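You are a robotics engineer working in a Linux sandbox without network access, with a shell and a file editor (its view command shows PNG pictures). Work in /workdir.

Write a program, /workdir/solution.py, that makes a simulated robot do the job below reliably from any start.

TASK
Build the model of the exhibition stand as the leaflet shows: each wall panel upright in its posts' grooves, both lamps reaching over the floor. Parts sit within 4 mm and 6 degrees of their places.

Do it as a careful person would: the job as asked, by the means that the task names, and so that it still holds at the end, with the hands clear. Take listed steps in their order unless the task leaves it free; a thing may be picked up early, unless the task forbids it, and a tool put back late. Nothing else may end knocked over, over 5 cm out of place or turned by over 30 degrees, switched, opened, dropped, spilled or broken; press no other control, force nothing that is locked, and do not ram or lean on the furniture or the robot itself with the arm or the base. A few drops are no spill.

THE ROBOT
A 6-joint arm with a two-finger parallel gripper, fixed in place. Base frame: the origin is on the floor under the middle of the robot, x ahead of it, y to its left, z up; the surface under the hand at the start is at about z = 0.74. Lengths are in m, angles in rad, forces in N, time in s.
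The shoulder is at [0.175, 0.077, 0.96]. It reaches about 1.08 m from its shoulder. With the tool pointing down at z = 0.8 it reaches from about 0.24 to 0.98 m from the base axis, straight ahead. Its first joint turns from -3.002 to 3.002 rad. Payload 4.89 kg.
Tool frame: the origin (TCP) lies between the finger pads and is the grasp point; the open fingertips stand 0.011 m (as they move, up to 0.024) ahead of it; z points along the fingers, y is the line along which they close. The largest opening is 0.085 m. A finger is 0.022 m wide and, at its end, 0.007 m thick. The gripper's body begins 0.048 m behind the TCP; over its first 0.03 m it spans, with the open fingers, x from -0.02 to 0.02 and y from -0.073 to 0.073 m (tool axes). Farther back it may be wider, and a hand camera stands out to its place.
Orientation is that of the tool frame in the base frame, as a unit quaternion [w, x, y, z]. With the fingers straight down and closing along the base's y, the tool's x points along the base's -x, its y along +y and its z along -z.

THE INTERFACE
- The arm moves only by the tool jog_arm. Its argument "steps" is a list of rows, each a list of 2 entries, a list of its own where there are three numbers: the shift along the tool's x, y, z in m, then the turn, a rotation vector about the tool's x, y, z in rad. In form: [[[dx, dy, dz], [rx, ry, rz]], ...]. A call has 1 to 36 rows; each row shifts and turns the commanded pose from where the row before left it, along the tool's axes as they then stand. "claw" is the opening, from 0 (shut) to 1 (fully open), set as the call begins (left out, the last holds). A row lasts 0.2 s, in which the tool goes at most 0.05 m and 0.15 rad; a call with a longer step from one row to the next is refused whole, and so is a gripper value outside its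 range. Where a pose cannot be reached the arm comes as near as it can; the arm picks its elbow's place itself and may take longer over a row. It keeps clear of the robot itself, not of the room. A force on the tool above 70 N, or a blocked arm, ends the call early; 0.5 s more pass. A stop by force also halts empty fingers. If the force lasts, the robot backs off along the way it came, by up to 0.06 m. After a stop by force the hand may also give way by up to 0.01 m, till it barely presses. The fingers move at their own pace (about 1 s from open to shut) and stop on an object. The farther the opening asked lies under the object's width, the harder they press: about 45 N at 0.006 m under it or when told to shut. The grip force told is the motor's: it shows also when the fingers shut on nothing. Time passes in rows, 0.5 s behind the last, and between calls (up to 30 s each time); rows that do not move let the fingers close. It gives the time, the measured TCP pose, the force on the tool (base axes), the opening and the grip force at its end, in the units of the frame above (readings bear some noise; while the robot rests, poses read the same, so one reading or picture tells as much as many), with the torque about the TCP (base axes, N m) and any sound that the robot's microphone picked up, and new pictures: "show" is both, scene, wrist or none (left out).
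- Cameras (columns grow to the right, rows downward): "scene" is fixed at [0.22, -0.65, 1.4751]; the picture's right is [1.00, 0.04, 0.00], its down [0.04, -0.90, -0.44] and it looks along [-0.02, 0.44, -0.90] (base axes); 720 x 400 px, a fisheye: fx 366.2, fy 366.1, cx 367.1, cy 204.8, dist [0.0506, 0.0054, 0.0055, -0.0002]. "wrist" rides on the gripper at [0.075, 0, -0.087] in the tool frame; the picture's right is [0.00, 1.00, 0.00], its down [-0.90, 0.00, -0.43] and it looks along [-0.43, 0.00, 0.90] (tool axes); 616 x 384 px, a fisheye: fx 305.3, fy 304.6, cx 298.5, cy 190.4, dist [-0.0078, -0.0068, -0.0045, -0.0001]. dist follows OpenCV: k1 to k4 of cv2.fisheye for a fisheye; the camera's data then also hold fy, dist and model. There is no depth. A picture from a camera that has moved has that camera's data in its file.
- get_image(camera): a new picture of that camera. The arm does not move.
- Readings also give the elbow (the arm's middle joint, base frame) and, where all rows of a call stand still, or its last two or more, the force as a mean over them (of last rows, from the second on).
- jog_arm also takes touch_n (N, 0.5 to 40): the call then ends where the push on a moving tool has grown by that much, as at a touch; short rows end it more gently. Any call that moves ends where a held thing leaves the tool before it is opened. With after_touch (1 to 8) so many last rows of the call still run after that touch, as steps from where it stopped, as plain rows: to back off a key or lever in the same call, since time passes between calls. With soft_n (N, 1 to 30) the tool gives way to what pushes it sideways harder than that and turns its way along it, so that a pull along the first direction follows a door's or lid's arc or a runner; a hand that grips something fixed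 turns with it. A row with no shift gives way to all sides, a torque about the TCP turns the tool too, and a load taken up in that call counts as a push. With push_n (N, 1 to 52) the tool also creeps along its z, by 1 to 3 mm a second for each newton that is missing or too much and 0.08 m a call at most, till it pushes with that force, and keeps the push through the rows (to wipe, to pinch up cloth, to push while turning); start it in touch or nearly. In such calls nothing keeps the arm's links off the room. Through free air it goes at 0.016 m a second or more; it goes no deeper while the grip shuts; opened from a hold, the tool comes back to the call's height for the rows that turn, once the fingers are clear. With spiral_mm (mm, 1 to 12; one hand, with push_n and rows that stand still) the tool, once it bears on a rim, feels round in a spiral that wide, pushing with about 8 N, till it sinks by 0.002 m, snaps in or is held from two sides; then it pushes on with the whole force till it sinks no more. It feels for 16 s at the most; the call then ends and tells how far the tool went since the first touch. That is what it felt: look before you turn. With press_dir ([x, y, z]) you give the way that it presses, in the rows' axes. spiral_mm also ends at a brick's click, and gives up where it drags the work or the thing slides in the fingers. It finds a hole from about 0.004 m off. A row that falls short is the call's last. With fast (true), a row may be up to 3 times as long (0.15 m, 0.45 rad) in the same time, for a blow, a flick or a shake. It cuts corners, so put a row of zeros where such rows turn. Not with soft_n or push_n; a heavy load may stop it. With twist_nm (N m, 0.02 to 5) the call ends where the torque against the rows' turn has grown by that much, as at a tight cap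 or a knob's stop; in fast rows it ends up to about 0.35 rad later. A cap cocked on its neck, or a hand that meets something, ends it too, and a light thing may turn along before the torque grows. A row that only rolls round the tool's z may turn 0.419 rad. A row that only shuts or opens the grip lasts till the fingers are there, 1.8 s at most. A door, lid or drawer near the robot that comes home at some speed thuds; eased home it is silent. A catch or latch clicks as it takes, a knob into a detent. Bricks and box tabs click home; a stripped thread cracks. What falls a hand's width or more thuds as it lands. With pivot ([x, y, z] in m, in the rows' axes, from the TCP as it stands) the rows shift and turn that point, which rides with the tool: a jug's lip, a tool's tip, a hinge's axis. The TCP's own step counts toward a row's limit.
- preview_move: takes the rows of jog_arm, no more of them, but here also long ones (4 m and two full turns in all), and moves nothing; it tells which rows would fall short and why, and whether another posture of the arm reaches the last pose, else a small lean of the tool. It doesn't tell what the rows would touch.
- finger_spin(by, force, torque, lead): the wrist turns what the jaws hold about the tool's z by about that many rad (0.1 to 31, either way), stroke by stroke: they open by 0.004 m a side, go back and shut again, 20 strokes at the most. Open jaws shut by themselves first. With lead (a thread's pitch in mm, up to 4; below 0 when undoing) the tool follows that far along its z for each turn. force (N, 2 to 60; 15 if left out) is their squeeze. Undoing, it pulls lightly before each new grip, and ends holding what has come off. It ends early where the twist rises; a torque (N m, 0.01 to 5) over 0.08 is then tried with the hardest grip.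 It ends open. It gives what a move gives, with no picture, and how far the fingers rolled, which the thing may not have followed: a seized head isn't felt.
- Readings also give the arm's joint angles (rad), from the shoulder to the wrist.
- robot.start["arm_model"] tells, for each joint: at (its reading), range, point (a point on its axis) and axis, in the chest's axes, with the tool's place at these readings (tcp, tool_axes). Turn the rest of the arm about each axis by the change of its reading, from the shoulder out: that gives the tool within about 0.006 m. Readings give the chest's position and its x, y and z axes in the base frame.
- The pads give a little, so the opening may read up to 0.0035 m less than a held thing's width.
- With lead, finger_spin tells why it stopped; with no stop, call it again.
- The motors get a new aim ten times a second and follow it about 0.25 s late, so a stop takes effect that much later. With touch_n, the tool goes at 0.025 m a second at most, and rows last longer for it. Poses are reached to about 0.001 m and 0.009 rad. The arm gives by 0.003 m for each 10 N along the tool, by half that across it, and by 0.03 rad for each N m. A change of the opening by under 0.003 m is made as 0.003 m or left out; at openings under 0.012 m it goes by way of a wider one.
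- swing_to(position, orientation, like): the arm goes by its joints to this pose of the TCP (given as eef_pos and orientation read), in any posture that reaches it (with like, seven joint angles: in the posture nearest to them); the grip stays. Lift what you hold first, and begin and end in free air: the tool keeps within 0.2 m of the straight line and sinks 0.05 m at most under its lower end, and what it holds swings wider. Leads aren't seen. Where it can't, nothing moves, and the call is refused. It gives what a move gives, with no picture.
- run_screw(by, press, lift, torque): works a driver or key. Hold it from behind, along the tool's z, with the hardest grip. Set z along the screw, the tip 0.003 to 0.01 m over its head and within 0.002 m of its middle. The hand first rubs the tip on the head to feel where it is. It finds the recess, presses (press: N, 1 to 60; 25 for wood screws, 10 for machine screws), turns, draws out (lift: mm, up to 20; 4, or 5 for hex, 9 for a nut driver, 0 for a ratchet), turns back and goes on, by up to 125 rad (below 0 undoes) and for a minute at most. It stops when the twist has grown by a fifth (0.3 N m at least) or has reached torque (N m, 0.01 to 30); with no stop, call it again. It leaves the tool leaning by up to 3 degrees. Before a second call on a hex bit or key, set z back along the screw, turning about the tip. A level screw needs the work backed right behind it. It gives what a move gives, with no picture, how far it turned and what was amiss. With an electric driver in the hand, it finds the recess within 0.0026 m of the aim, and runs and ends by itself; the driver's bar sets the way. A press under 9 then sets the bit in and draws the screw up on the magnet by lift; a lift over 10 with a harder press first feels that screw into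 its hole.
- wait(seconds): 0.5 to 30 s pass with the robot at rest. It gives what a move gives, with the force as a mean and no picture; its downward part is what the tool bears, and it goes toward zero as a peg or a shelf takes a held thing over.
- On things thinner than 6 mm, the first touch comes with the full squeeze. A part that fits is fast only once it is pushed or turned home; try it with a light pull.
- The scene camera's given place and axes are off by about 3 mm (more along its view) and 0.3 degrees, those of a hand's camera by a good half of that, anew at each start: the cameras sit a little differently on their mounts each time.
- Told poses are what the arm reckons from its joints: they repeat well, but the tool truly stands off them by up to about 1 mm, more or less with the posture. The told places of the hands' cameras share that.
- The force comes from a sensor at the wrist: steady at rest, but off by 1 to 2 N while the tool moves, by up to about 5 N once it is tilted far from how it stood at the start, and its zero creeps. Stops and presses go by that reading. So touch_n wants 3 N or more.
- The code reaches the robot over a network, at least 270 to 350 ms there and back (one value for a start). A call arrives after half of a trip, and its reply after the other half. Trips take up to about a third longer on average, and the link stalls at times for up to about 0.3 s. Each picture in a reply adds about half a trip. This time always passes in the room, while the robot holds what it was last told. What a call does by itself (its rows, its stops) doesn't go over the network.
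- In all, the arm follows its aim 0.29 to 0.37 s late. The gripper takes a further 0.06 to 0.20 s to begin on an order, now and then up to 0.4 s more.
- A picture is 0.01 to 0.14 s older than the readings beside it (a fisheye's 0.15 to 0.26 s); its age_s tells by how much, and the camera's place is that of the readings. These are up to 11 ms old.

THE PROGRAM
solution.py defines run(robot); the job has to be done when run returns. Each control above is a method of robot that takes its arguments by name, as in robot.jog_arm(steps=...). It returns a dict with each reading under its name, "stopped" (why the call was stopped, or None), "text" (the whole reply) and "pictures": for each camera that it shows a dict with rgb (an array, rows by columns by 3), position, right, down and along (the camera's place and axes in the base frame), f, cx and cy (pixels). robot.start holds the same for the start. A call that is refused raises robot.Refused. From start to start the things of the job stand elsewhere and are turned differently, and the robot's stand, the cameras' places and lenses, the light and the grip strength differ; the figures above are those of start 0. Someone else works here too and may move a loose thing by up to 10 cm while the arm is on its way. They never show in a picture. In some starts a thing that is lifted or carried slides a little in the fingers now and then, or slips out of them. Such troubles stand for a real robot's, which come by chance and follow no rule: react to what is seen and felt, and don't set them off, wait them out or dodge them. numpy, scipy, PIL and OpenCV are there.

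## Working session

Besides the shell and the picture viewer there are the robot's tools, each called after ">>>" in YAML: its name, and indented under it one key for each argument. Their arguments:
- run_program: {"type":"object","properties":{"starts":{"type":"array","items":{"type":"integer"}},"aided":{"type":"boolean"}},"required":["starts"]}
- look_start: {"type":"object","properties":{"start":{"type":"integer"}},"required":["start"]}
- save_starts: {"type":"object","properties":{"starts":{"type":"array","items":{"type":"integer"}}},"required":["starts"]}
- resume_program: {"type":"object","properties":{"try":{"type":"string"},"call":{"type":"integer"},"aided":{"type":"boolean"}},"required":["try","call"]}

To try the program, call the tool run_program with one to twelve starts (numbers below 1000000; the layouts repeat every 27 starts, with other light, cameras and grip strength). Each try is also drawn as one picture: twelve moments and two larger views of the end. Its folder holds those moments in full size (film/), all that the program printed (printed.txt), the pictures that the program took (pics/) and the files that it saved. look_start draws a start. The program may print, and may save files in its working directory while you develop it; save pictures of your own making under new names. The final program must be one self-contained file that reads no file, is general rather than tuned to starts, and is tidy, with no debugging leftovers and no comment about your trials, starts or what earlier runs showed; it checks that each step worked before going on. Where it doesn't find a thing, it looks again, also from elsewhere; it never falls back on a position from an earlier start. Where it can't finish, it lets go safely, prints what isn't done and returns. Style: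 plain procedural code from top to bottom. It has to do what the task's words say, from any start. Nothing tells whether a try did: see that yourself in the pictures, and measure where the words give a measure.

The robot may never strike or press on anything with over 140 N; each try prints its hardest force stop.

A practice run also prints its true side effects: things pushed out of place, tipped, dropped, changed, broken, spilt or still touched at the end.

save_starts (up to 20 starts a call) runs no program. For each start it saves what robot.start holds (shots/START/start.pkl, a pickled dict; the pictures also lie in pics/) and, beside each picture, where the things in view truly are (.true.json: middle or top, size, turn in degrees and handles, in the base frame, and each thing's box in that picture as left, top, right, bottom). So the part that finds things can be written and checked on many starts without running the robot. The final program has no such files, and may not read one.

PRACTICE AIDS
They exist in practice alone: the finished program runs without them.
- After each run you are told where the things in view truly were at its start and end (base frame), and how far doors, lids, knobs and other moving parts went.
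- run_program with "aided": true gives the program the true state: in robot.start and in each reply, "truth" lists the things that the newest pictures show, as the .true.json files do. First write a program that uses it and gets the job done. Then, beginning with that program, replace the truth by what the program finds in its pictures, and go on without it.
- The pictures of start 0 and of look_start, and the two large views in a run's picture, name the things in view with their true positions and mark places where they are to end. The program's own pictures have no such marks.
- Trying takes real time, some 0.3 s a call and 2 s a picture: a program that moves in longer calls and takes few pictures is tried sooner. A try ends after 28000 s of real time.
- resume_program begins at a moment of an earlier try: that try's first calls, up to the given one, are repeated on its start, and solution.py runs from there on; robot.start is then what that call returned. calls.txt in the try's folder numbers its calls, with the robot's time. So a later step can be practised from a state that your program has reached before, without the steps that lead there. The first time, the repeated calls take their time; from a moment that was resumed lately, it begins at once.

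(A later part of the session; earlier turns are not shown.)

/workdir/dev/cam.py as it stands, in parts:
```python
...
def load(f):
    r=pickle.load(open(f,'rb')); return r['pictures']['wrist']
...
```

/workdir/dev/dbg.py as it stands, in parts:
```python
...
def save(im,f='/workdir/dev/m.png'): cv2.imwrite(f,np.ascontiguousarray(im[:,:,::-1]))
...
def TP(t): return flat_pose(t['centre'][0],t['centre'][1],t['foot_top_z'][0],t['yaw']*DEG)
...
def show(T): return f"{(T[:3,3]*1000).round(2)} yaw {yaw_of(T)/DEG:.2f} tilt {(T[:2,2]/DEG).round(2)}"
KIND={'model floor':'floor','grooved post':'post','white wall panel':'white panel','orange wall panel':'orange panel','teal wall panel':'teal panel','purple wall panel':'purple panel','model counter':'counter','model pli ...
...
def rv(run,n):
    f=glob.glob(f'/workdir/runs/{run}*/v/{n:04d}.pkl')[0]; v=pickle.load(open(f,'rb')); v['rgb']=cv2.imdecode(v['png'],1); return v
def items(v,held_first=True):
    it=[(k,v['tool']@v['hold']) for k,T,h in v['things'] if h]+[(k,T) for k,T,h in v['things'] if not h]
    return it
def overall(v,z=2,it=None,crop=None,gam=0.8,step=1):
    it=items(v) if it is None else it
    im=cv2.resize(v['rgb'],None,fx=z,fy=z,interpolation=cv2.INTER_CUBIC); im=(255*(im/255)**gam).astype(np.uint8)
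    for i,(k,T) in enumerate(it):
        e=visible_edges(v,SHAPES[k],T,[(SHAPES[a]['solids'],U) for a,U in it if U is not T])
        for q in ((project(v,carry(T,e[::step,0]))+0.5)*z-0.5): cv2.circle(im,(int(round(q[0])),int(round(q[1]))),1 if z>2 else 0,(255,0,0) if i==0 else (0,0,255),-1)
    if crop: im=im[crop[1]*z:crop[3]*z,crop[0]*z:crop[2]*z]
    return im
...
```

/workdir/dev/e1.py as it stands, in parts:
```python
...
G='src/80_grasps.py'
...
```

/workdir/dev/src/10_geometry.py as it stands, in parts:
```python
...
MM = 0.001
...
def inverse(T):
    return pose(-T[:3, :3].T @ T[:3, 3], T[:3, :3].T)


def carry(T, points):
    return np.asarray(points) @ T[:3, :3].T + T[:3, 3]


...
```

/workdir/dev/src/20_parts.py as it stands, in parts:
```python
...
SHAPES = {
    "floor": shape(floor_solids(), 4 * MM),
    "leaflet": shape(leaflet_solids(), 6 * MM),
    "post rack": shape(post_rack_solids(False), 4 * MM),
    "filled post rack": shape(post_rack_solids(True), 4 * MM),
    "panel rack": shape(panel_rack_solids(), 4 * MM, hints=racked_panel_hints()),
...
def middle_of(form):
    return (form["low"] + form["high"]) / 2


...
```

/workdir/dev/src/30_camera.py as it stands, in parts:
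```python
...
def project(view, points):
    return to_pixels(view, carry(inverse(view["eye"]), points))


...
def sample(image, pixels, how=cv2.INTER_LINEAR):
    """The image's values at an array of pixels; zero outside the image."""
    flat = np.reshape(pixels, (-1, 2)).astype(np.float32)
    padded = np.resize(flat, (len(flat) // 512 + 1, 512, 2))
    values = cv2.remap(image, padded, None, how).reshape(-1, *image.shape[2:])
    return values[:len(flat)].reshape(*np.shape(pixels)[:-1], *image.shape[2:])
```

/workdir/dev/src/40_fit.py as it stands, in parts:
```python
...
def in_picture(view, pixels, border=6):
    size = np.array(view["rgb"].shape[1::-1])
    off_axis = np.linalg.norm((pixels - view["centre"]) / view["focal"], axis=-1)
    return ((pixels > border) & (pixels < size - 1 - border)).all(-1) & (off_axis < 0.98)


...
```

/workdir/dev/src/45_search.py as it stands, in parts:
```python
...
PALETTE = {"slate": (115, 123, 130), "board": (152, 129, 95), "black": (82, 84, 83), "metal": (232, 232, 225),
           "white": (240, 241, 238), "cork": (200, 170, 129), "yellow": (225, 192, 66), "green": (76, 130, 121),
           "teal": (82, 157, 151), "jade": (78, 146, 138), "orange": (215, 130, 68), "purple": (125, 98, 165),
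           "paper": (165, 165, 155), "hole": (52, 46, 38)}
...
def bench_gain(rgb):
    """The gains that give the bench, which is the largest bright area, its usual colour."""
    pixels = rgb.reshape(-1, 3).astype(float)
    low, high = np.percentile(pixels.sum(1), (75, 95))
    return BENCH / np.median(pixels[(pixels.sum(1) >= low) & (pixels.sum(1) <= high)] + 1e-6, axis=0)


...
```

View /workdir/dev/m.png

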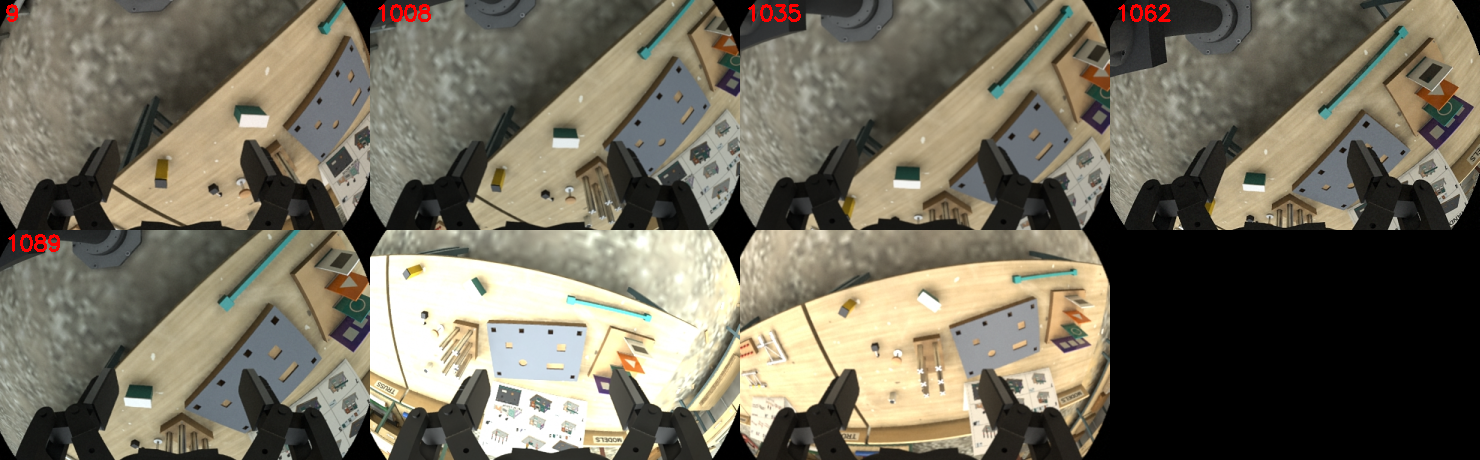

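```bash
cd /workdir/dev; export OMP_NUM_THREADS=1; head -22 /workdir/runs/027_start305/log.txt | tail -16; grep -n -A16 "plan beam" /workdir/runs/027_start312/log.txt | head -30; awk '$1>=366 && $1<=384' /workdir/runs/027_start312/jogs.txt | cut -c1-200; cat t70.py | head -40; cat > t85.py <<'E'
from dbg import *
v=rv('027_start312',372)
print([t for t in v['truth'] if 'beam' in t['name']])
print(show(v['tool']@v['hold']))
save(overall(v,2))
E
python3 t85.py
```

```text
[18]   confirm post 8 0.7 [ 1.95 -0.05 -0.1 ] [-0.02 -0.73 -1.03]
[18]   confirm post 8 0.63 [1.26 0.01 0.18] [ 0.02 -0.43 -1.65]
[18]   confirm post 8 0.7 [-0.37 -0.06  0.03] [-0.01  0.12 -0.63]
[18]   confirm post 8 0.66 [0.53 0.15 0.36] [ 0.12 -0.17 -0.12]
[18]   confirm post 8 0.71 [-0.55 -0.81  0.13] [-0.28  0.17 -0.15]
[18]   best panel rack 0.35 [190.5 714.  739.6] yaw 135.1 tilt [-0.  0.]
[18]   confirm teal panel 8 0.72 [-0.31 -0.52  0.55] [ 2.01 -0.02 -0.35]
[18]   confirm orange panel 8 0.72 [-0.19 -0.29  0.25] [ 2.18  0.05 -0.16]
[18]   confirm white panel 8 0.72 [ 0.64 -0.27  0.02] [ 2.11 -0.33  0.13]
[18]   confirm purple panel 8 0.2 [ 0.2  -0.08  0.4 ] [-0.9  -0.07  0.29]
[18]   best beam 0.56 [328.9 438.6 739.7] yaw -45.9 tilt [0.  0.1]
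[18]   best counter 0.62 [577.8 235.5 739.8] yaw -98.1 tilt [-0. -0.]
[18]   best tower 0.59 [773.7 322.  740.3] yaw 57.9 tilt [-0. -0.]
[18]   best table 0.62 [818.  280.2 739.5] yaw -1.1 tilt [-0. -0.]
[18]   best plinth 0.52 [833.6 564.2 739.4] yaw -127.4 tilt [-0.  0.]
[18]   best lamp 0.56 [721.7 279.4 739.7] yaw -25.4 tilt [-0. -0.]
227:[364]   plan beam 1.1 [-60.     0.    32.16] [  0. 180.   0.] 0.028
228-[365]   confirm beam 1 0.87 [-0.33  0.19 -0.2 ] [-0.   -0.05 -0.11]
229-[369]   took 9.9 [0.84 0.   0.24] [ 0. -0.  0.]
230-[372]   hold 0.46 [-4.33  0.16  0.41] [ 0.   -2.6  -0.03]
231-[372]   floor True 0.75 [-0.44 -0.4  -0.39] [-0.02 -0.01  0.07]
232-[372]   seat [ 0.1  -0.23 -0.  ] [0. 0. 0.]
233-[374]   steer 1 [ 0.16  0.09 -0.57] [ 0.29  0.18 -0.04]
234-[375]   POKE beam True [ -1.14  -0.45 -18.82] [ 0.15  0.5  -0.04] [0.0, -0.1, 4.4]
235-[377]   floor True 0.93 [ 0.84 -0.25 -0.2 ] [ 0.01  0.02 -0.09]
236-[377]   confirm beam 1 0.35 [1.11 0.68 0.34] [-0.04  0.44  0.29]
237-[377] ===== [] held None doubt ['beam'] 1367 s
238-[380]   confirm beam 3 0.28 [ 3.62  0.46 -0.36] [-0.73  1.17  0.57]
239-[380]   best beam 0.03 [566.7 290.6 737.6] yaw -141.1 tilt [0. 0.]
240-[380]   best beam 0.04 [563.9 355.4 752.7] yaw -18.1 tilt [16.7 52.1]
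241-[380]   best beam 0.04 [313.6 518.9 891.8] yaw 30.0 tilt [-57.3  -1.1]
242-[380]   best beam 0.13 [449.5 480.4 779.1] yaw -41.5 tilt [-11.2  -6.9]
243-[380]   best beam 0.12 [486.5 442.8 776.9] yaw -40.6 tilt [36.6 42.6]
366 1 {} [0.2363, 0.5416, 0.8172] [0.2, -0.1, 1.6] [0.02, 0.03, 0.02] 0.0276 
367 12 {'touch_n': 5} [0.2361, 0.541, 0.7711] [-0.1, -0.3, 1.0] [0.03, 0.0, 0.02] 0.0276 
368 1 {'claw': 0} [0.2361, 0.541, 0.7713] [0.0, -0.3, 1.2] [0.03, 0.03, 0.01] 0.0099 
369 2 {} [0.2359, 0.5409, 0.7815] [0.0, -0.1, -0.1] [0.01, -0.01, 0.01] 0.0099 
370 32 {} [0.4359, 0.4835, 0.9919] [-0.3, 0.1, 0.4] [-0.04, -0.03, 0.01] 0.0099 
371 11 {'touch_n': 5} [0.4356, 0.4829, 0.9524] [0.2, 0.1, 1.0] [-0.02, 0.04, 0.02] 0.0099 
372 4 {'show': 'wrist'} [0.4356, 0.4829, 0.9522] [0.3, -0.1, 1.1] [0.01, 0.06, 0.03] 0.0099 
373 6 {'touch_n': 5} [0.4255, 0.4674, 0.9414] [0.0, 0.0, 0.9] [0.01, 0.02, 0.02] 0.0099 
374 1 {} [0.4255, 0.4672, 0.9353] [0.5, -0.2, 0.5] [0.03, 0.09, 0.02] 0.0099 
375 34 {'touch_n': 8} [0.4266, 0.4667, 0.9034] [0.0, -0.1, 4.4] [-0.12, -0.09, 0.02] 0.0099 
376 1 {'claw': 0.3270588235294118} [0.4265, 0.4664, 0.9013] [0.4, -0.1, 1.6] [0.03, 0.07, 0.03] 0.0281 
377 10 {'show': 'wrist'} [0.4245, 0.4679, 0.9515] [0.5, 0.0, 0.3] [-0.01, 0.08, 0.01] 0.0281 
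378 18 {'show': 'wrist', 'claw': 1} [0.329, 0.4306, 1.1211] [0.6, 0.3, 0.7] [-0.05, 0.11, 0.01] 0.0851 
379 14 {'show': 'wrist', 'claw': 1} [0.4415, 0.4354, 1.1211] [0.4, 0.2, 1.1] [-0.04, 0.06, 0.04] 0.0851 
380 23 {'show': 'wrist', 'claw': 1} [0.2839, 0.533, 1.1212] [0.5, -0.3, 0.2] [0.05, 0.09, 0.01] 0.0851 
381 14 {'show': 'wrist', 'claw': 1} [0.521, 0.2541, 1.1502] [0.1, 0.4, 0.7] [-0.06, 0.02, 0.01] 0.0851 
382 11 {'show': 'wrist', 'claw': 1} [0.3537, 0.4365, 1.1502] [0.7, 0.2, 1.2] [-0.02, 0.11, 0.02] 0.0851 
383 11 {'show': 'wrist', 'claw': 1} [0.1221, 0.5221, 1.1501] [0.6, 0.1, 1.1] [-0.01, 0.09, 0.01] 0.0851 
384 11 {'show': 'wrist', 'claw': 1} [0.0738, 0.7658, 1.0895] [0.5, 0.1, 1.0] [-0.01, 0.09, 0.02] 0.0851 
"""hold measure on all held views of runs: from the first hold; compare with logged result and truth"""
from dbg import *
from t55 import job_of
import re
NAME={v:k for k,v in KIND.items()}
n=0
for run in sorted(sum((glob.glob(f'/workdir/runs/{p}') for p in sys.argv[2:]),[]))[int(sys.argv[1])::2]:
    first=None; prev=None; fs=sorted(glob.glob(run+'/v/*.pkl')); V=[pickle.load(open(f,'rb')) for f in fs]
    jogs={int(l.split()[0]):l for l in open(run+'/jogs.txt')}
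    for i,v in enumerate(V):
        h=[k for k,T,h in v['things'] if h]
        if not h: first=None; continue
        c=v['calls']
        if first is None: first=v['hold']; count=0
        count+=1
        if count>8 or not v['truth']: continue
        v['rgb']=cv2.imdecode(v['png'],1); k=h[0]
        entry=k in PANELS and "'touch_n': 4" in jogs.get(c-1,'')
        j=job_of(v,last if count>1 else first)
        a=measure_hold(j,v,*((last,3) if entry else (first,45))); last=j.hold
        T=j.tool@j.hold; mid=carry(T,middle_of(SHAPES[k]))
        ts=[t for t in v['truth'] if t['name']==NAME[k]]
        if ts:
            t=min(ts,key=lambda t:np.linalg.norm(t['centre']-mid)); e=(mid-t['centre'])/MM; tilt=np.degrees(np.arccos(min(T[2,2],1))); n+=1
            if np.linalg.norm(e)<60 and (np.linalg.norm(e)>2.3 or abs(tilt-t['tilt'])>1.2): print(run[-12:],c,k,'entry'*entry,round(a,2),e.round(1),round(tilt,1),t['tilt'],flush=True)
        v.pop('rgb'); v.pop('slopes',0)
print(n)
[{'name': 'fascia beam', 'centre': [0.438, 0.481, 0.932], 'size': [0.299, 0.023, 0.022], 'yaw': 133.0, 'tilt': 0, 'foot_top_z': [0.92, 0.943]}]
[394.3  527.55 920.23] yaw 132.72 tilt [0.05 0.1 ]
```

View /workdir/dev/m.png

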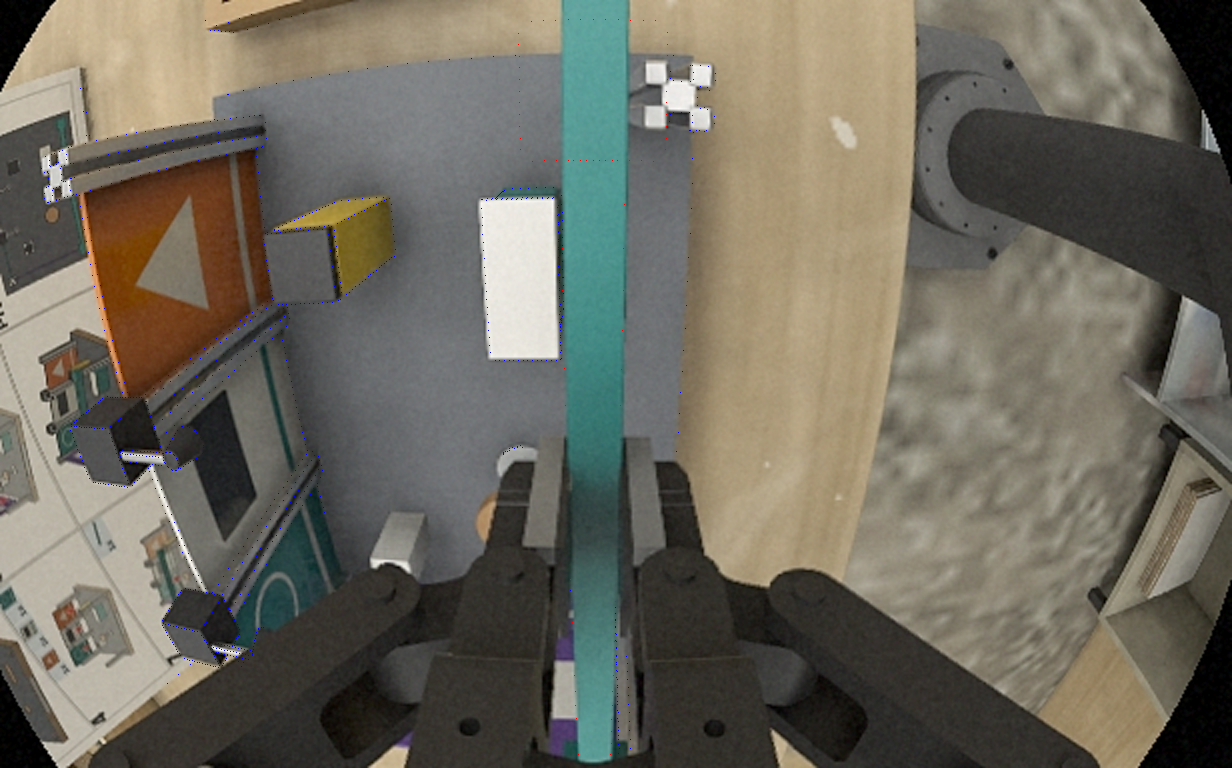

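```bash
cd /workdir/dev; export OMP_NUM_THREADS=1; cat > t85.py <<'E'
from dbg import *
import os
for f in sorted(glob.glob('/workdir/runs/027_start312/v/*.pkl')):
    v=pickle.load(open(f,'rb'))
    b=[t['centre'] for t in v['truth'] if 'beam' in t['name']]
    if b and (v['calls']<20 or 300<v['calls']<378): print(v['calls'],b,[show(T) for k,T,h in v['things'] if k=='beam'])
v=rv('027_start312',365)
it=items(v); it=[x for x in it if x[0]=='beam']+[x for x in it if x[0]!='beam']
save(overall(v,2,it))
E
python3 t85.py; grep -n "" /workdir/runs/027_start312/calls.txt | sed -n 1,3p
```

```text
2 [[0.282, 0.502, 0.751]] []
3 [[0.282, 0.502, 0.751]] []
4 [[0.282, 0.502, 0.751]] []
5 [[0.282, 0.502, 0.751]] []
6 [[0.282, 0.502, 0.751]] []
7 [[0.282, 0.502, 0.751]] []
8 [[0.282, 0.502, 0.751]] []
9 [[0.282, 0.502, 0.751]] []
10 [[0.282, 0.502, 0.751]] []
11 [[0.282, 0.502, 0.751]] []
12 [[0.282, 0.502, 0.751]] []
13 [[0.282, 0.502, 0.751]] []
14 [[0.282, 0.502, 0.751]] []
15 [[0.282, 0.502, 0.751]] []
16 [[0.282, 0.502, 0.751]] []
18 [[0.282, 0.502, 0.751]] []
304 [[0.282, 0.502, 0.751]] ['[282.59 501.21 739.63] yaw -40.38 tilt [0.04 0.03]']
309 [[0.282, 0.502, 0.751]] ['[282.59 501.21 739.63] yaw -40.38 tilt [0.04 0.03]']
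314 [[0.282, 0.502, 0.751]] ['[282.59 501.21 739.63] yaw -40.38 tilt [0.04 0.03]']
317 [[0.282, 0.502, 0.751]] ['[282.59 501.21 739.63] yaw -40.38 tilt [0.04 0.03]']
324 [[0.282, 0.502, 0.751]] ['[282.59 501.21 739.63] yaw -40.38 tilt [0.04 0.03]']
329 [[0.282, 0.502, 0.751]] ['[282.59 501.21 739.63] yaw -40.38 tilt [0.04 0.03]']
334 [[0.282, 0.502, 0.751]] ['[282.59 501.21 739.63] yaw -40.38 tilt [0.04 0.03]']
336 [[0.282, 0.502, 0.751]] ['[282.59 501.21 739.63] yaw -40.38 tilt [0.04 0.03]']
343 [[0.282, 0.502, 0.751]] ['[282.59 501.21 739.63] yaw -40.38 tilt [0.04 0.03]']
349 [[0.282, 0.502, 0.751]] ['[282.59 501.21 739.63] yaw -40.38 tilt [0.04 0.03]']
351 [[0.282, 0.502, 0.751]] ['[282.59 501.21 739.63] yaw -40.38 tilt [0.04 0.03]']
358 [[0.282, 0.502, 0.751]] ['[282.59 501.21 739.63] yaw -40.38 tilt [0.04 0.03]']
363 [[0.282, 0.502, 0.751]] ['[282.59 501.21 739.63] yaw -40.38 tilt [0.04 0.03]']
365 [[0.282, 0.502, 0.751]] ['[282.59 501.21 739.63] yaw -40.38 tilt [0.04 0.03]']
372 [[0.438, 0.481, 0.932]] ['[282.46 501.56 739.42] yaw -40.49 tilt [-0.    0.07]']
377 [[0.388, 0.508, 0.844]] ['[381.19 514.49 889.16] yaw 132.78 tilt [ 0.02 -0.02]']
1:1 1.5 s jog_arm
2:2 3.6 s jog_arm
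3:3 6.9 s jog_arm
```

View /workdir/dev/m.png

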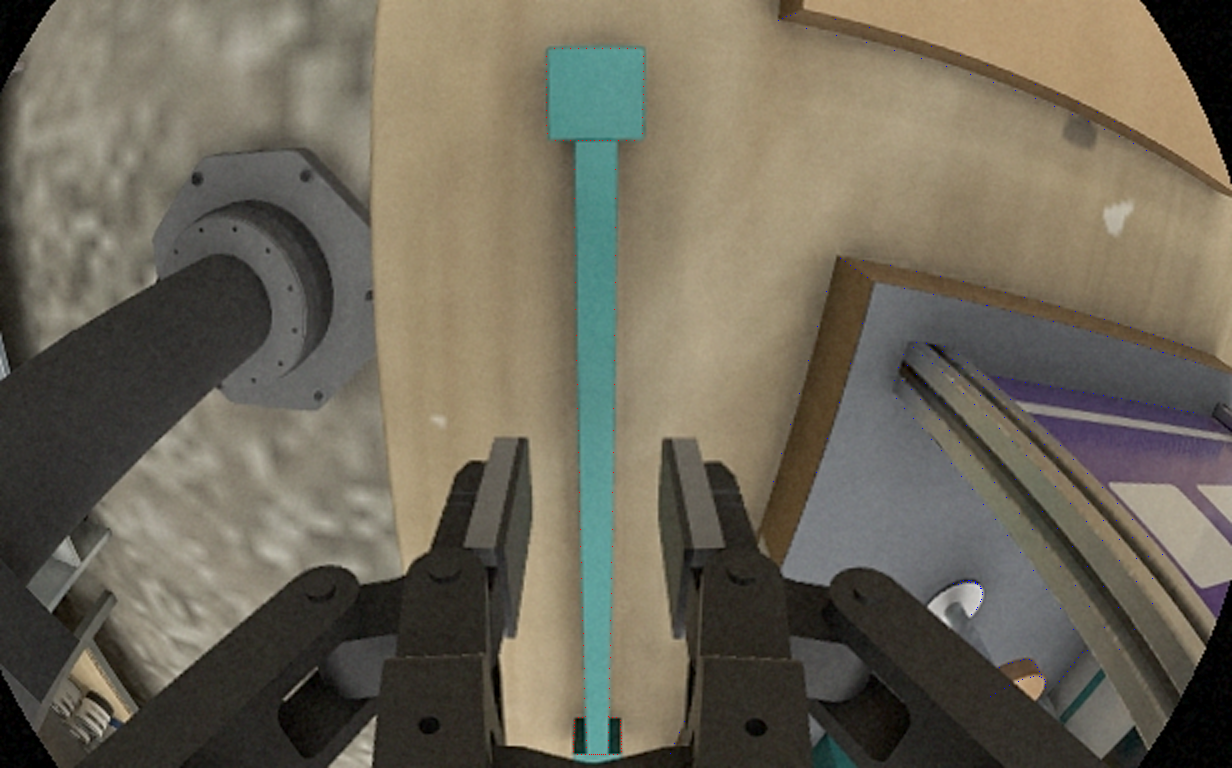

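```bash
cd /workdir/dev; export OMP_NUM_THREADS=1; cat t55.py | head -20; cat > t86.py <<'E'
from dbg import *
NAME={v:k for k,v in KIND.items()}
from collections import Counter
N=Counter()
for run in sorted(glob.glob('/workdir/runs/02*')):
    first=None; fs=sorted(glob.glob(run+'/v/*.pkl'))
    for f in fs:
        v=pickle.load(open(f,'rb'))
        h=[k for k,T,h in v['things'] if h]
        if not h: first=None; continue
        if first is not None or not v['truth']: continue
        first=v['hold']; k=h[0]; T=v['tool']@first; mid=carry(T,middle_of(SHAPES[k]))
        ts=[t for t in v['truth'] if t['name']==NAME[k]]
        if not ts: continue
        t=min(ts,key=lambda t:np.linalg.norm(t['centre']-mid)); e=(t['centre']-mid)/MM; N[k]+=1
        if 3<np.linalg.norm(e)<100: print(run[-12:],v['calls'],k,'part',(T[:3,:3].T@e).round(0),'tool',(v['tool'][:3,:3].T@e).round(0),'tilt',t['tilt'],'grip',carry(inverse(first),(0,0,0)).round(3)*1000)
print(N)
E
python3 t86.py
```

```text
from dbg import *
import dbg,time,collections
old={}
for f in sorted(glob.glob('/workdir/dev/src_bak_024/*.py')): exec(compile(open(f).read(),f,'exec'),old)
def held_views(pats):
    for pat in pats:
      prev=None
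      for f in sorted(glob.glob(f'/workdir/runs/{pat}/v/*.pkl')):
        v=pickle.load(open(f,'rb')); h=[k for k,T,h in v['things'] if h]
        if h and not prev:
            v['rgb']=cv2.imdecode(v['png'],1); v['name']=f.split('/')[-3]+':'+f[-8:-4]; yield v,h[0]
        prev=h
def job_of(v,hold):
    th=[Thing(k,T) for k,T,h in v['things']]
    return SimpleNamespace(things=th,held=[t for t,(k,T,h) in zip(th,v['things']) if h][0],tool=v['tool'],width=v['opening'],hold=hold)
if __name__=='__main__':
  res=collections.defaultdict(list); t=time.time()
  for v,k in held_views(sys.argv[1:]):
    j=job_of(v,v['hold']); a0=old['measure_hold'](j,v); ref=j.hold; o=[]
    for up in (0,6,15,28):
020_start202 59 tower part [ 0. -0. -3.] tool [-0. -0.  3.] tilt 1 grip [ 1.  0. 66.]
020_start202 93 post part [ 0.  4. -3.] tool [ 1. -0.  5.] tilt 0 grip [ -0.  -2. 143.]
020_start203 234 orange panel part [-0.  0. -7.] tool [0. 0. 7.] tilt 0 grip [  0.   0. 105.]
023_start245 94 tower part [-0.  0. -5.] tool [2. 0. 4.] tilt 179 grip [-0. -8. 71.]
023_start245 377 post part [  1.   0. -31.] tool [ 5. -1. 30.] tilt 1 grip [  0.   0. 144.]
025_start275 27 beam part [-1. -0. -3.] tool [ 1. -0.  3.] tilt 4 grip [-60.   0.  32.]
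025_start276 87 tower part [-1. -5.  0.] tool [ 4.  1. -1.] tilt 0 grip [-0. -1. 67.]
025_start283 27 counter part [ 1.  0. -3.] tool [ 1. -0.  3.] tilt 1 grip [ 0. -0. 58.]
025_start283 108 post part [-0.  4.  0.] tool [-2.  0.  3.] tilt 0 grip [ -0. -13.  97.]
025_start296 181 post part [ -0.  -0. -26.] tool [ 0. -0. 26.] tilt 1 grip [ -1.   0. 144.]
026_start271 259 orange panel part [-1. -0. -6.] tool [ 1. -0.  6.] tilt 0 grip [ -1.   0. 105.]
026_start271 279 purple panel part [ -0.   1. -25.] tool [ 0.  1. 25.] tilt 0 grip [-35.   0. 106.]
026_start272 96 tower part [ 0. -0. -7.] tool [-0. -0.  7.] tilt 0 grip [-0.  0. 67.]
026_start284 244 orange panel part [  0.   0. -25.] tool [-1.  0. 25.] tilt 0 grip [  0.   0. 105.]
026_start287 86 tower part [ -1.  -0. -16.] tool [ 1. -0. 16.] tilt 4 grip [ 0.  0. 67.]
026_start287 150 post part [  0.  -1. -29.] tool [ 3. -0. 29.] tilt 0 grip [ -0.  -0. 144.]
026_start287 214 post part [ 0. -0. -3.] tool [ 0. -0.  3.] tilt 0 grip [  0.   0. 144.]
026_start287 246 teal panel part [  1.   0. -10.] tool [ 5. -0.  9.] tilt 0 grip [  0.  -0. 105.]
026_start310 721 purple panel part [-3.  0. -7.] tool [4. 0. 6.] tilt 10 grip [-35.   0. 105.]
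026_start310 741 purple panel part [-3. -0. -4.] tool [ 5. -0.  2.] tilt 8 grip [-35.   0. 106.]
026_start310 817 purple panel part [-2. -1. -4.] tool [ 3. -1.  4.] tilt 7 grip [-35.   0. 105.]
027_start300 75 counter part [ 0. -0. -5.] tool [-0. -0.  5.] tilt 0 grip [ 1.  0. 58.]
027_start300 221 white panel part [ 1. -0. -5.] tool [-1. -0.  5.] tilt 0 grip [ 0.  0. 87.]
027_start312 372 beam part [-64.  -1.   1.] tool [64. -1. -1.] tilt 0 grip [-61.   0.  32.]
027_start316 268 purple panel part [-2.  0. -3.] tool [2. 0. 3.] tilt 3 grip [-34.   0. 106.]
027_start317 245 orange panel part [ 0.  1. -7.] tool [ 0. -1.  7.] tilt 0 grip [ -0.   0. 104.]
027_start317 263 white panel part [ 0.  0. -3.] tool [ 0. -0.  3.] tilt 0 grip [  0.  -0. 105.]
027_start317 314 purple panel part [ 2.  0. -4.] tool [ 2. -0.  4.] tilt 5 grip [ 35.  -0. 107.]
Counter({'post': 213, 'tower': 42, 'plinth': 39, 'table': 39, 'counter': 37, 'purple panel': 37, 'beam': 35, 'teal panel': 33, 'white panel': 33, 'orange panel': 33, 'lamp': 2})
```

```bash
cd /workdir/runs; for k in beam lamp; do echo $k; grep -h "POKE $k" 02[5-7]*/log.txt | sed 's/.*POKE [a-z]* //' | tr -d '[],' | awk '{printf "%s:%s/%s(%s) ", substr($1,1,1),$4,$6,$10}'; echo; done; echo; grep -h -A4 "plan beam" 02[5-7]*/log.txt | grep hold | awk '{printf "%s ",$3}'; echo; grep -h -A4 "plan lamp" 02[5-7]*/log.txt | grep hold | awk '{printf "%s ",$3}'; echo;  grep -h -A4 "plan purple" 02[5-7]*/log.txt | grep hold | awk '{printf "%s ",$3}'; echo; sed -n '/^\[11[0-9]\]/,/^\[21[0-9]\]/p' 027_start301/log.txt | grep -v "best post 0.[012]" | cut -c1-150 | head -60; awk '$1>=118 && $1<=132' 027_start301/jogs.txt | cut -c1-200
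```

```text
beam
T:0.27/-0.57(1.5) T:1.57/-0.46(1.3) T:-0.73/-0.38(6.0) T:-0.86/-0.38(5.4) T:-0.58/-0.29(3.0) T:-0.85/-0.39(7.5) T:0.63/-0.18(-0.1) T:0.22/-0.17(1.8) T:-1.07/0.19(0.3) T:-0.91/-0.36(0.6) T:-0.45/0.22(1.0) T:0./-0.07(0.9) T:-0.66/-0.14(1.0) T:-0.28/-0.27(1.0) T:0.72/-0.35(-0.2) T:0.82/-0.33(0.1) T:-0.85/-0.31(1.8) T:0.26/-0.22(1.1) T:-0.2/-0.08(1.3) T:-18.82/0.5(4.4) T:0.24/0.56(0.5) T:-0.13/-0.14(1.3) T:-0.66/-0.26(1.1) T:0.21/-0.35(2.1) T:-0.63/0.33(1.2) T:-0.26/0.(1.0) 
lamp
T:-0.31/0.09(4.3) T:-0.45/-0.61(5.5) T:-0.28/-0.88(4.3) T:-0.97/-0.72(5.4) T:-1.37/-0.25(3.2) T:0.45/0.1(7.1) T:-0.81/-0.04(1.9) T:0.46/0.38(0.0) T:-1.84/0.46(1.2) T:-0.57/-0.18(5.7) T:-0.84/-0.95(6.4) T:-0.37/0.02(0.2) T:-0.29/-0.01(0.0) T:-0.66/-0.46(0.8) T:-0.6/0.33(1.1) T:-1.05/-0.75(-0.1) T:-1.21/-0.08(0.5) T:-0.92/0.25(0.7) T:-0.87/-0.41(0.7) T:-1.03/-0.21(1.2) T:-0.41/0.23(0.6) T:-0.32/-0.22(0.8) T:-0.43/0.41(0.8) T:0.09/-0.25(1.3) T:-1.78/-0.28(1.2) T:-0.64/-0.26(-0.3) T:-0.87/-0.01(0.7) T:-0.55/-0.06(0.1) T:0.33/0.03(0.1) T:0.43/0.11(0.6) T:-0.59/-0.41(0.9) T:-0.56/-0.28(0.0) T:-0.2/-0.3(-0.2) T:-0.4/-0.08(0.7) T:-0.04/0.15(-0.3) T:0.16/-0.82(0.6) T:-1.03/0.54(0.7) T:-0.91/-0.41(1.2) T:-1.71/-0.15(1.6) T:-0.53/-0.82(0.6) T:-0.99/-0.3(1.5) T:-1.03/-0.(1.4) T:-0.9/0.18(1.3) T:-1.16/0.02(0.4) T:-1.45/-0.04(0.1) T:-0.45/0.09(1.2) T:1.21/0.19(2.1) T:-0.72/-0.15(1.4) T:-0.15/-0.47(0.6) T:-0.83/-0.52(2.0) T:-0.48/-0.47(1.1) T:-1.27/-0.11(1.0) T:-1.28/-0.26(0.8) T:-0.03/-0.12(1.0) T:-0.07/-0.12(0.9) 

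0.66 0.84 0.79 0.76 0.78 0.83 0.83 0.82 0.84 0.8 0.8 0.83 0.82 0.83 0.87 0.82 0.84 0.78 0.73 0.46 0.8 0.76 0.8 0.76 0.79 0.75 
0.74 0.78 0.67 0.75 0.66 0.62 0.88 0.69 0.74 0.7 0.7 0.82 0.6 0.76 0.91 0.66 0.72 0.72 0.69 0.74 0.72 0.68 0.88 0.79 0.76 0.6 0.75 0.68 0.73 0.73 0.92 0.63 0.68 0.78 0.81 0.83 0.67 0.91 0.72 0.62 0.61 0.71 0.67 0.63 0.66 0.78 0.72 0.69 0.74 0.73 0.67 0.71 0.77 0.72 0.88 
0.85 0.92 0.92 0.9 0.92 0.84 0.87 0.93 0.86 0.9 0.9 0.83 0.82 0.93 0.84 0.83 0.72 0.86 0.9 0.91 0.89 0.87 0.94 0.88 0.9 0.89 
[110]   hold 0.82 [ 0.04 -0.04 -0.04] [-0.06 -0.08 -0.03]
[110]   floor True 0.93 [-0.26 -0.05  0.35] [ 0.03  0.09 -0.01]
[113]   steer 2 [ 0.16 -0.44 -0.06] [ 0.6  -0.04 -0.14]
[116]   POKE post True [ 0.19  0.62 -0.06] [ 0.56 -0.15 -0.14] [0.2, -0.2, 1.0]
[118]   floor True 0.93 [0.21 0.22 0.14] [ 0.01 -0.06  0.03]
[118]   confirm post 1 0.76 [ 0.35  0.04 -0.38] [-0.08 -0.32 -0.32]
[118] ===== ['post'] held None doubt [] 589 s
[119]   plan post 0.3 [ -0.   -0.  145.1] [-127.28  127.28    0.  ] 0.033
[120]   confirm post 1 0.73 [ 0.08 -0.31 -0.19] [-0.33 -0.1   0.6 ]
[124]   took 15.9 [-0.   -0.39  0.49] [-0.08  0.    0.  ]
[125]    STOPPED stopped in row 13: the held thing left the tool; the commanded pose is now the measured one [0.2, -0.6, 0.0] 0.0
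[125]    SOUND heard: thud
[125]   TROUBLE in do_next the post slipped out of the fingers
[125] ===== ['post'] held post doubt [] 607 s
[127]   TROUBLE in do_next the arm did not arrive: it fell short
[127] ===== ['post'] held None doubt ['post'] 612 s
[130]   confirm post 3 0.1 [-1.74  0.97  1.54] [-0.26  0.24 -2.26]
[130]   best post 0.58 [805.2 653.8 743.9] yaw -135.8 tilt [ 39.3 -41.6]
[130]   best post 0.46 [804.6 639.8 763.7] yaw -41.5 tilt [38.1 42.8]
[130]   best post 0.54 [908.4 757.4 763.1] yaw 138.5 tilt [-38.2 -42.7]
[130]   best post 0.53 [805.8 642.8 758.1] yaw -41.5 tilt [38.2 42.7]
[130] ===== ['post'] held None doubt [] 647 s
[131]   plan post 1.8 [ -0.   -0.  145.1] [-127.28  127.28    0.  ] 0.033
[132]   confirm post 1 0.72 [-0.52 -0.08  0.14] [-0.15 -0.07  0.82]
[136]   took 15.9 [-0.   -0.98  0.56] [-0.48  0.    0.  ]
[139]   hold 0.83 [-0.11  0.42 -0.59] [-0.04  0.07  0.06]
[139]   floor True 0.94 [-0.2  -0.29  0.28] [-0.02  0.09 -0.13]
[143]   steer 3 [-0.18  0.07 -0.28] [-0.68 -0.11  0.16]
[146]   POKE post True [-0.03  0.03 -0.18] [-0.64 -0.01  0.16] [-0.2, -0.4, 0.7]
[148]   floor True 0.91 [ 0.44  0.03 -0.13] [ 0.05 -0.07  0.14]
[148]   confirm post 1 0.72 [ 0.32 -0.59  0.03] [-0.22 -0.2  -0.47]
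[148] ===== ['post'] held None doubt [] 718 s
[149]   plan post 0.1 [ -0.    0.  145.1] [  0. 180.   0.] 0.033
[150]   confirm post 1 0.68 [-0.85  1.59  0.53] [ 0.48  0.27 -0.24]
[154]   took 15.9 [-0.79  0.    0.31] [0.   0.06 0.  ]
[157]   hold 0.82 [ 0.17  0.51 -0.75] [ 0.23  0.05 -0.  ]
[157]   floor True 0.86 [-0.53  0.3   0.23] [-0.01  0.06 -0.  ]
[162]   steer 4 [ 0.15 -0.62 -0.09] [ 0.15  0.41 -0.03]
[165]   POKE post True [-0.24 -0.45  0.01] [0.04 0.46 0.08] [-0.2, -0.3, 0.5]
[167]   floor True 0.83 [-0.42 -0.12  0.15] [-0.05  0.09 -0.05]
[167]   confirm post 1 0.66 [-0.56  0.07 -0.43] [-0.07  0.25  0.59]
[167] ===== ['post'] held None doubt [] 776 s
[168]   plan post 0.1 [ -0.   -0.  145.1] [-127.28  127.28    0.  ] 0.033
[169]   confirm post 1 0.72 [-0.36 -0.7   0.18] [-0.33 -0.08  0.64]
[173]   took 15.9 [-0.   -1.16  0.84] [-0.01  0.    0.  ]
[176]   hold 0.82 [ 0.07  0.49 -0.65] [ 0.08  0.09 -0.03]
[176]   floor True 0.94 [-0.48  0.89 -0.08] [ 0.12  0.07 -0.  ]
[179]   steer 2 [-0.04  0.26  0.22] [0.53 0.48 0.01]
[182]   POKE post True [ 0.1   0.12 -0.38] [0.53 0.48 0.01] [-0.1, -0.4, 0.4]
[184]   floor True 0.89 [ 0.2  -0.2  -0.07] [-0.02  0.01  0.02]
[184]   confirm post 1 0.7 [ 0.3  -0.91  0.03] [-0.35 -0.11  0.79]
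[184] ===== ['post'] held None doubt [] 829 s
[185]   plan post 0.1 [ -0.    0.  145.1] [  0. 180.   0.] 0.033
[186]   confirm post 1 0.75 [0.25 1.02 0.39] [ 0.29 -0.03 -0.04]
[190]   took 15.9 [0.55 0.   0.79] [ 0.   -0.11  0.  ]
[193]   hold 0.65 [ 0.09  0.61 -0.51] [0.33 0.05 0.01]
[193]   floor True 0.91 [ 0.15  0.   -0.13] [-0.02  0.06 -0.02]
[198]   steer 4 [ 0.95  0.45 -0.96] [ 0.72 -0.23 -0.04]
[201]   POKE post True [ 0.79  0.14 -0.57] [ 0.51 -0.14  0.11] [0.3, -0.3, 0.4]
[203]   floor True 0.96 [-0.02 -0.33 -0.14] [-0.08 -0.03  0.04]
118 9 {'show': 'wrist'} [0.4966, 0.7325, 0.9395] [-0.1, -0.3, -0.3] [0.02, -0.03, -0.01] 0.0331 
120 24 {'show': 'wrist', 'claw': 0.3929411764705882} [0.8098, 0.4138, 0.939] [0.2, -0.1, 0.3] [-0.01, 0.0, 0.01] 0.0331 
121 1 {} [0.8098, 0.414, 0.9346] [0.1, -0.3, 0.0] [0.04, -0.03, 0.0] 0.0331 
122 12 {'touch_n': 5} [0.8098, 0.4139, 0.888] [0.2, -0.4, 0.2] [0.05, 0.0, 0.01] 0.0331 
123 1 {'claw': 0} [0.8098, 0.4139, 0.888] [0.3, -0.3, 0.1] [0.03, 0.01, 0.02] 0.0159 
124 5 {} [0.8097, 0.414, 0.9251] [-0.1, -0.5, -1.0] [0.05, -0.04, -0.01] 0.0159 
125 21 {} [0.6543, 0.5993, 1.0688] [0.2, -0.6, 0.0] [0.08, -0.01, 0.01] 0.0 stopped in row 13: the held thing left the tool; the command
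126 1 {'claw': 0.3929411764705882} [0.6544, 0.5992, 1.0688] [0.4, -0.4, -0.1] [0.03, 0.01, 0.0] 0.0339 
127 9 {'show': 'wrist'} [0.6536, 0.5973, 1.0876] [0.0, -0.6, -0.3] [0.07, -0.02, 0.0] 0.0339 
128 9 {'show': 'wrist', 'claw': 1} [0.588, 0.5288, 1.0354] [0.2, -0.1, 0.0] [0.01, 0.0, 0.01] 0.0853 
129 14 {'show': 'wrist', 'claw': 1} [0.695, 0.5116, 1.0358] [-0.2, -0.3, 0.3] [0.0, -0.04, -0.01] 0.0853 
130 23 {'show': 'wrist', 'claw': 1} [0.5663, 0.6348, 1.0354] [0.4, -0.3, -0.1] [0.04, 0.02, 0.01] 0.0853 
132 18 {'show': 'wrist', 'claw': 0.3929411764705882} [0.7388, 0.4134, 0.9383] [-0.2, -0.5, 0.4] [0.06, -0.06, 0.01] 0.0331 
```

```bash
cd /workdir/dev; export OMP_NUM_THREADS=1; cp -r src src_bak_027; cat > t87.py <<'E'
from dbg import *
def slate(v,T):
    f=SHAPES['floor']; p=carry(T,f['faces'][f['colours']=='slate'][:300,0]); px=project(v,p); ok=in_picture(v,px)
    return np.median(sample(v['rgb'],px[ok]),0) if ok.sum()>100 else None
for d in sorted(glob.glob('/workdir/runs/027*_start*')+glob.glob('/workdir/runs/022_start22*')+glob.glob('/workdir/runs/026_start28*')):
    fs=sorted(glob.glob(d+'/v/*.pkl')); G=[];S=[]
    for f in fs[:6]:
        v=pickle.load(open(f,'rb')); v['rgb']=cv2.imdecode(v['png'],1)
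        T=TP([t for t in v['truth'] if t['name']=='model floor'][0]) if v['truth'] and any(t['name']=='model floor' for t in v['truth']) else None
        if T is None: continue
        s=slate(v,T); G.append(bench_gain(v['rgb']))
        if s is not None: S.append(s)
    if S: print(d.split('/')[-1],np.median(G,0).round(2),(PALETTE['slate']/np.median(S,0)).round(2),np.std(S,0).round(0))
E
python3 t87.py
```

```text
022_start220 [1.02 1.07 1.08] [0.99 1.04 1.04] [7. 7. 8.]
022_start221 [1.19 1.23 1.25] [1.17 1.21 1.23] [6. 6. 6.]
022_start222 [1.01 1.03 0.97] [0.99 1.   0.95] [6. 6. 7.]
022_start223 [1.13 1.1  1.1 ] [1.14 1.11 1.1 ] [6. 6. 7.]
022_start224 [1.1  1.12 1.13] [1.06 1.08 1.1 ] [5. 5. 6.]
022_start225 [0.76 0.78 0.81] [0.73 0.78 0.82] [4. 4. 4.]
026_start281 [0.83 0.83 0.83] [0.8  0.81 0.82] [5. 5. 5.]
026_start282 [0.98 0.98 0.98] [0.98 0.98 0.99] [ 9.  9. 10.]
026_start284 [1.15 1.14 1.15] [1.16 1.15 1.16] [5. 5. 5.]
026_start286 [1.02 1.03 1.03] [1.03 1.03 1.03] [4. 4. 5.]
026_start287 [1.06 1.07 1.06] [1.02 1.02 1.02] [8. 8. 8.]
027_start300 [1.08 1.08 1.05] [1.06 1.06 1.03] [4. 4. 4.]
027_start301 [1.01 1.03 1.02] [0.99 1.01 1.  ] [4. 3. 4.]
027_start305 [0.97 0.99 1.01] [0.99 1.02 1.04] [2. 3. 3.]
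027_start306 [0.76 0.7  0.59] [0.57 0.57 0.57] [8. 9. 9.]
027_start307 [1.04 1.05 1.05] [1.04 1.04 1.04] [6. 7. 7.]
027_start312 [1.07 1.12 1.15] [1.04 1.09 1.13] [5. 5. 5.]
027_start315 [1.02 1.04 1.03] [0.98 1.   0.98] [7. 8. 8.]
027_start316 [0.97 1.   1.02] [0.96 1.   1.02] [7. 7. 7.]
027_start317 [1.09 1.12 1.06] [1.08 1.11 1.06] [4. 4. 5.]
027_start319 [0.95 0.98 1.  ] [0.94 0.98 0.99] [6. 7. 7.]
027_start320 [1.06 1.1  1.11] [1.01 1.05 1.07] [5. 5. 5.]
027_start337 [1.14 1.16 1.18] [1.13 1.15 1.17] [4. 5. 5.]
```

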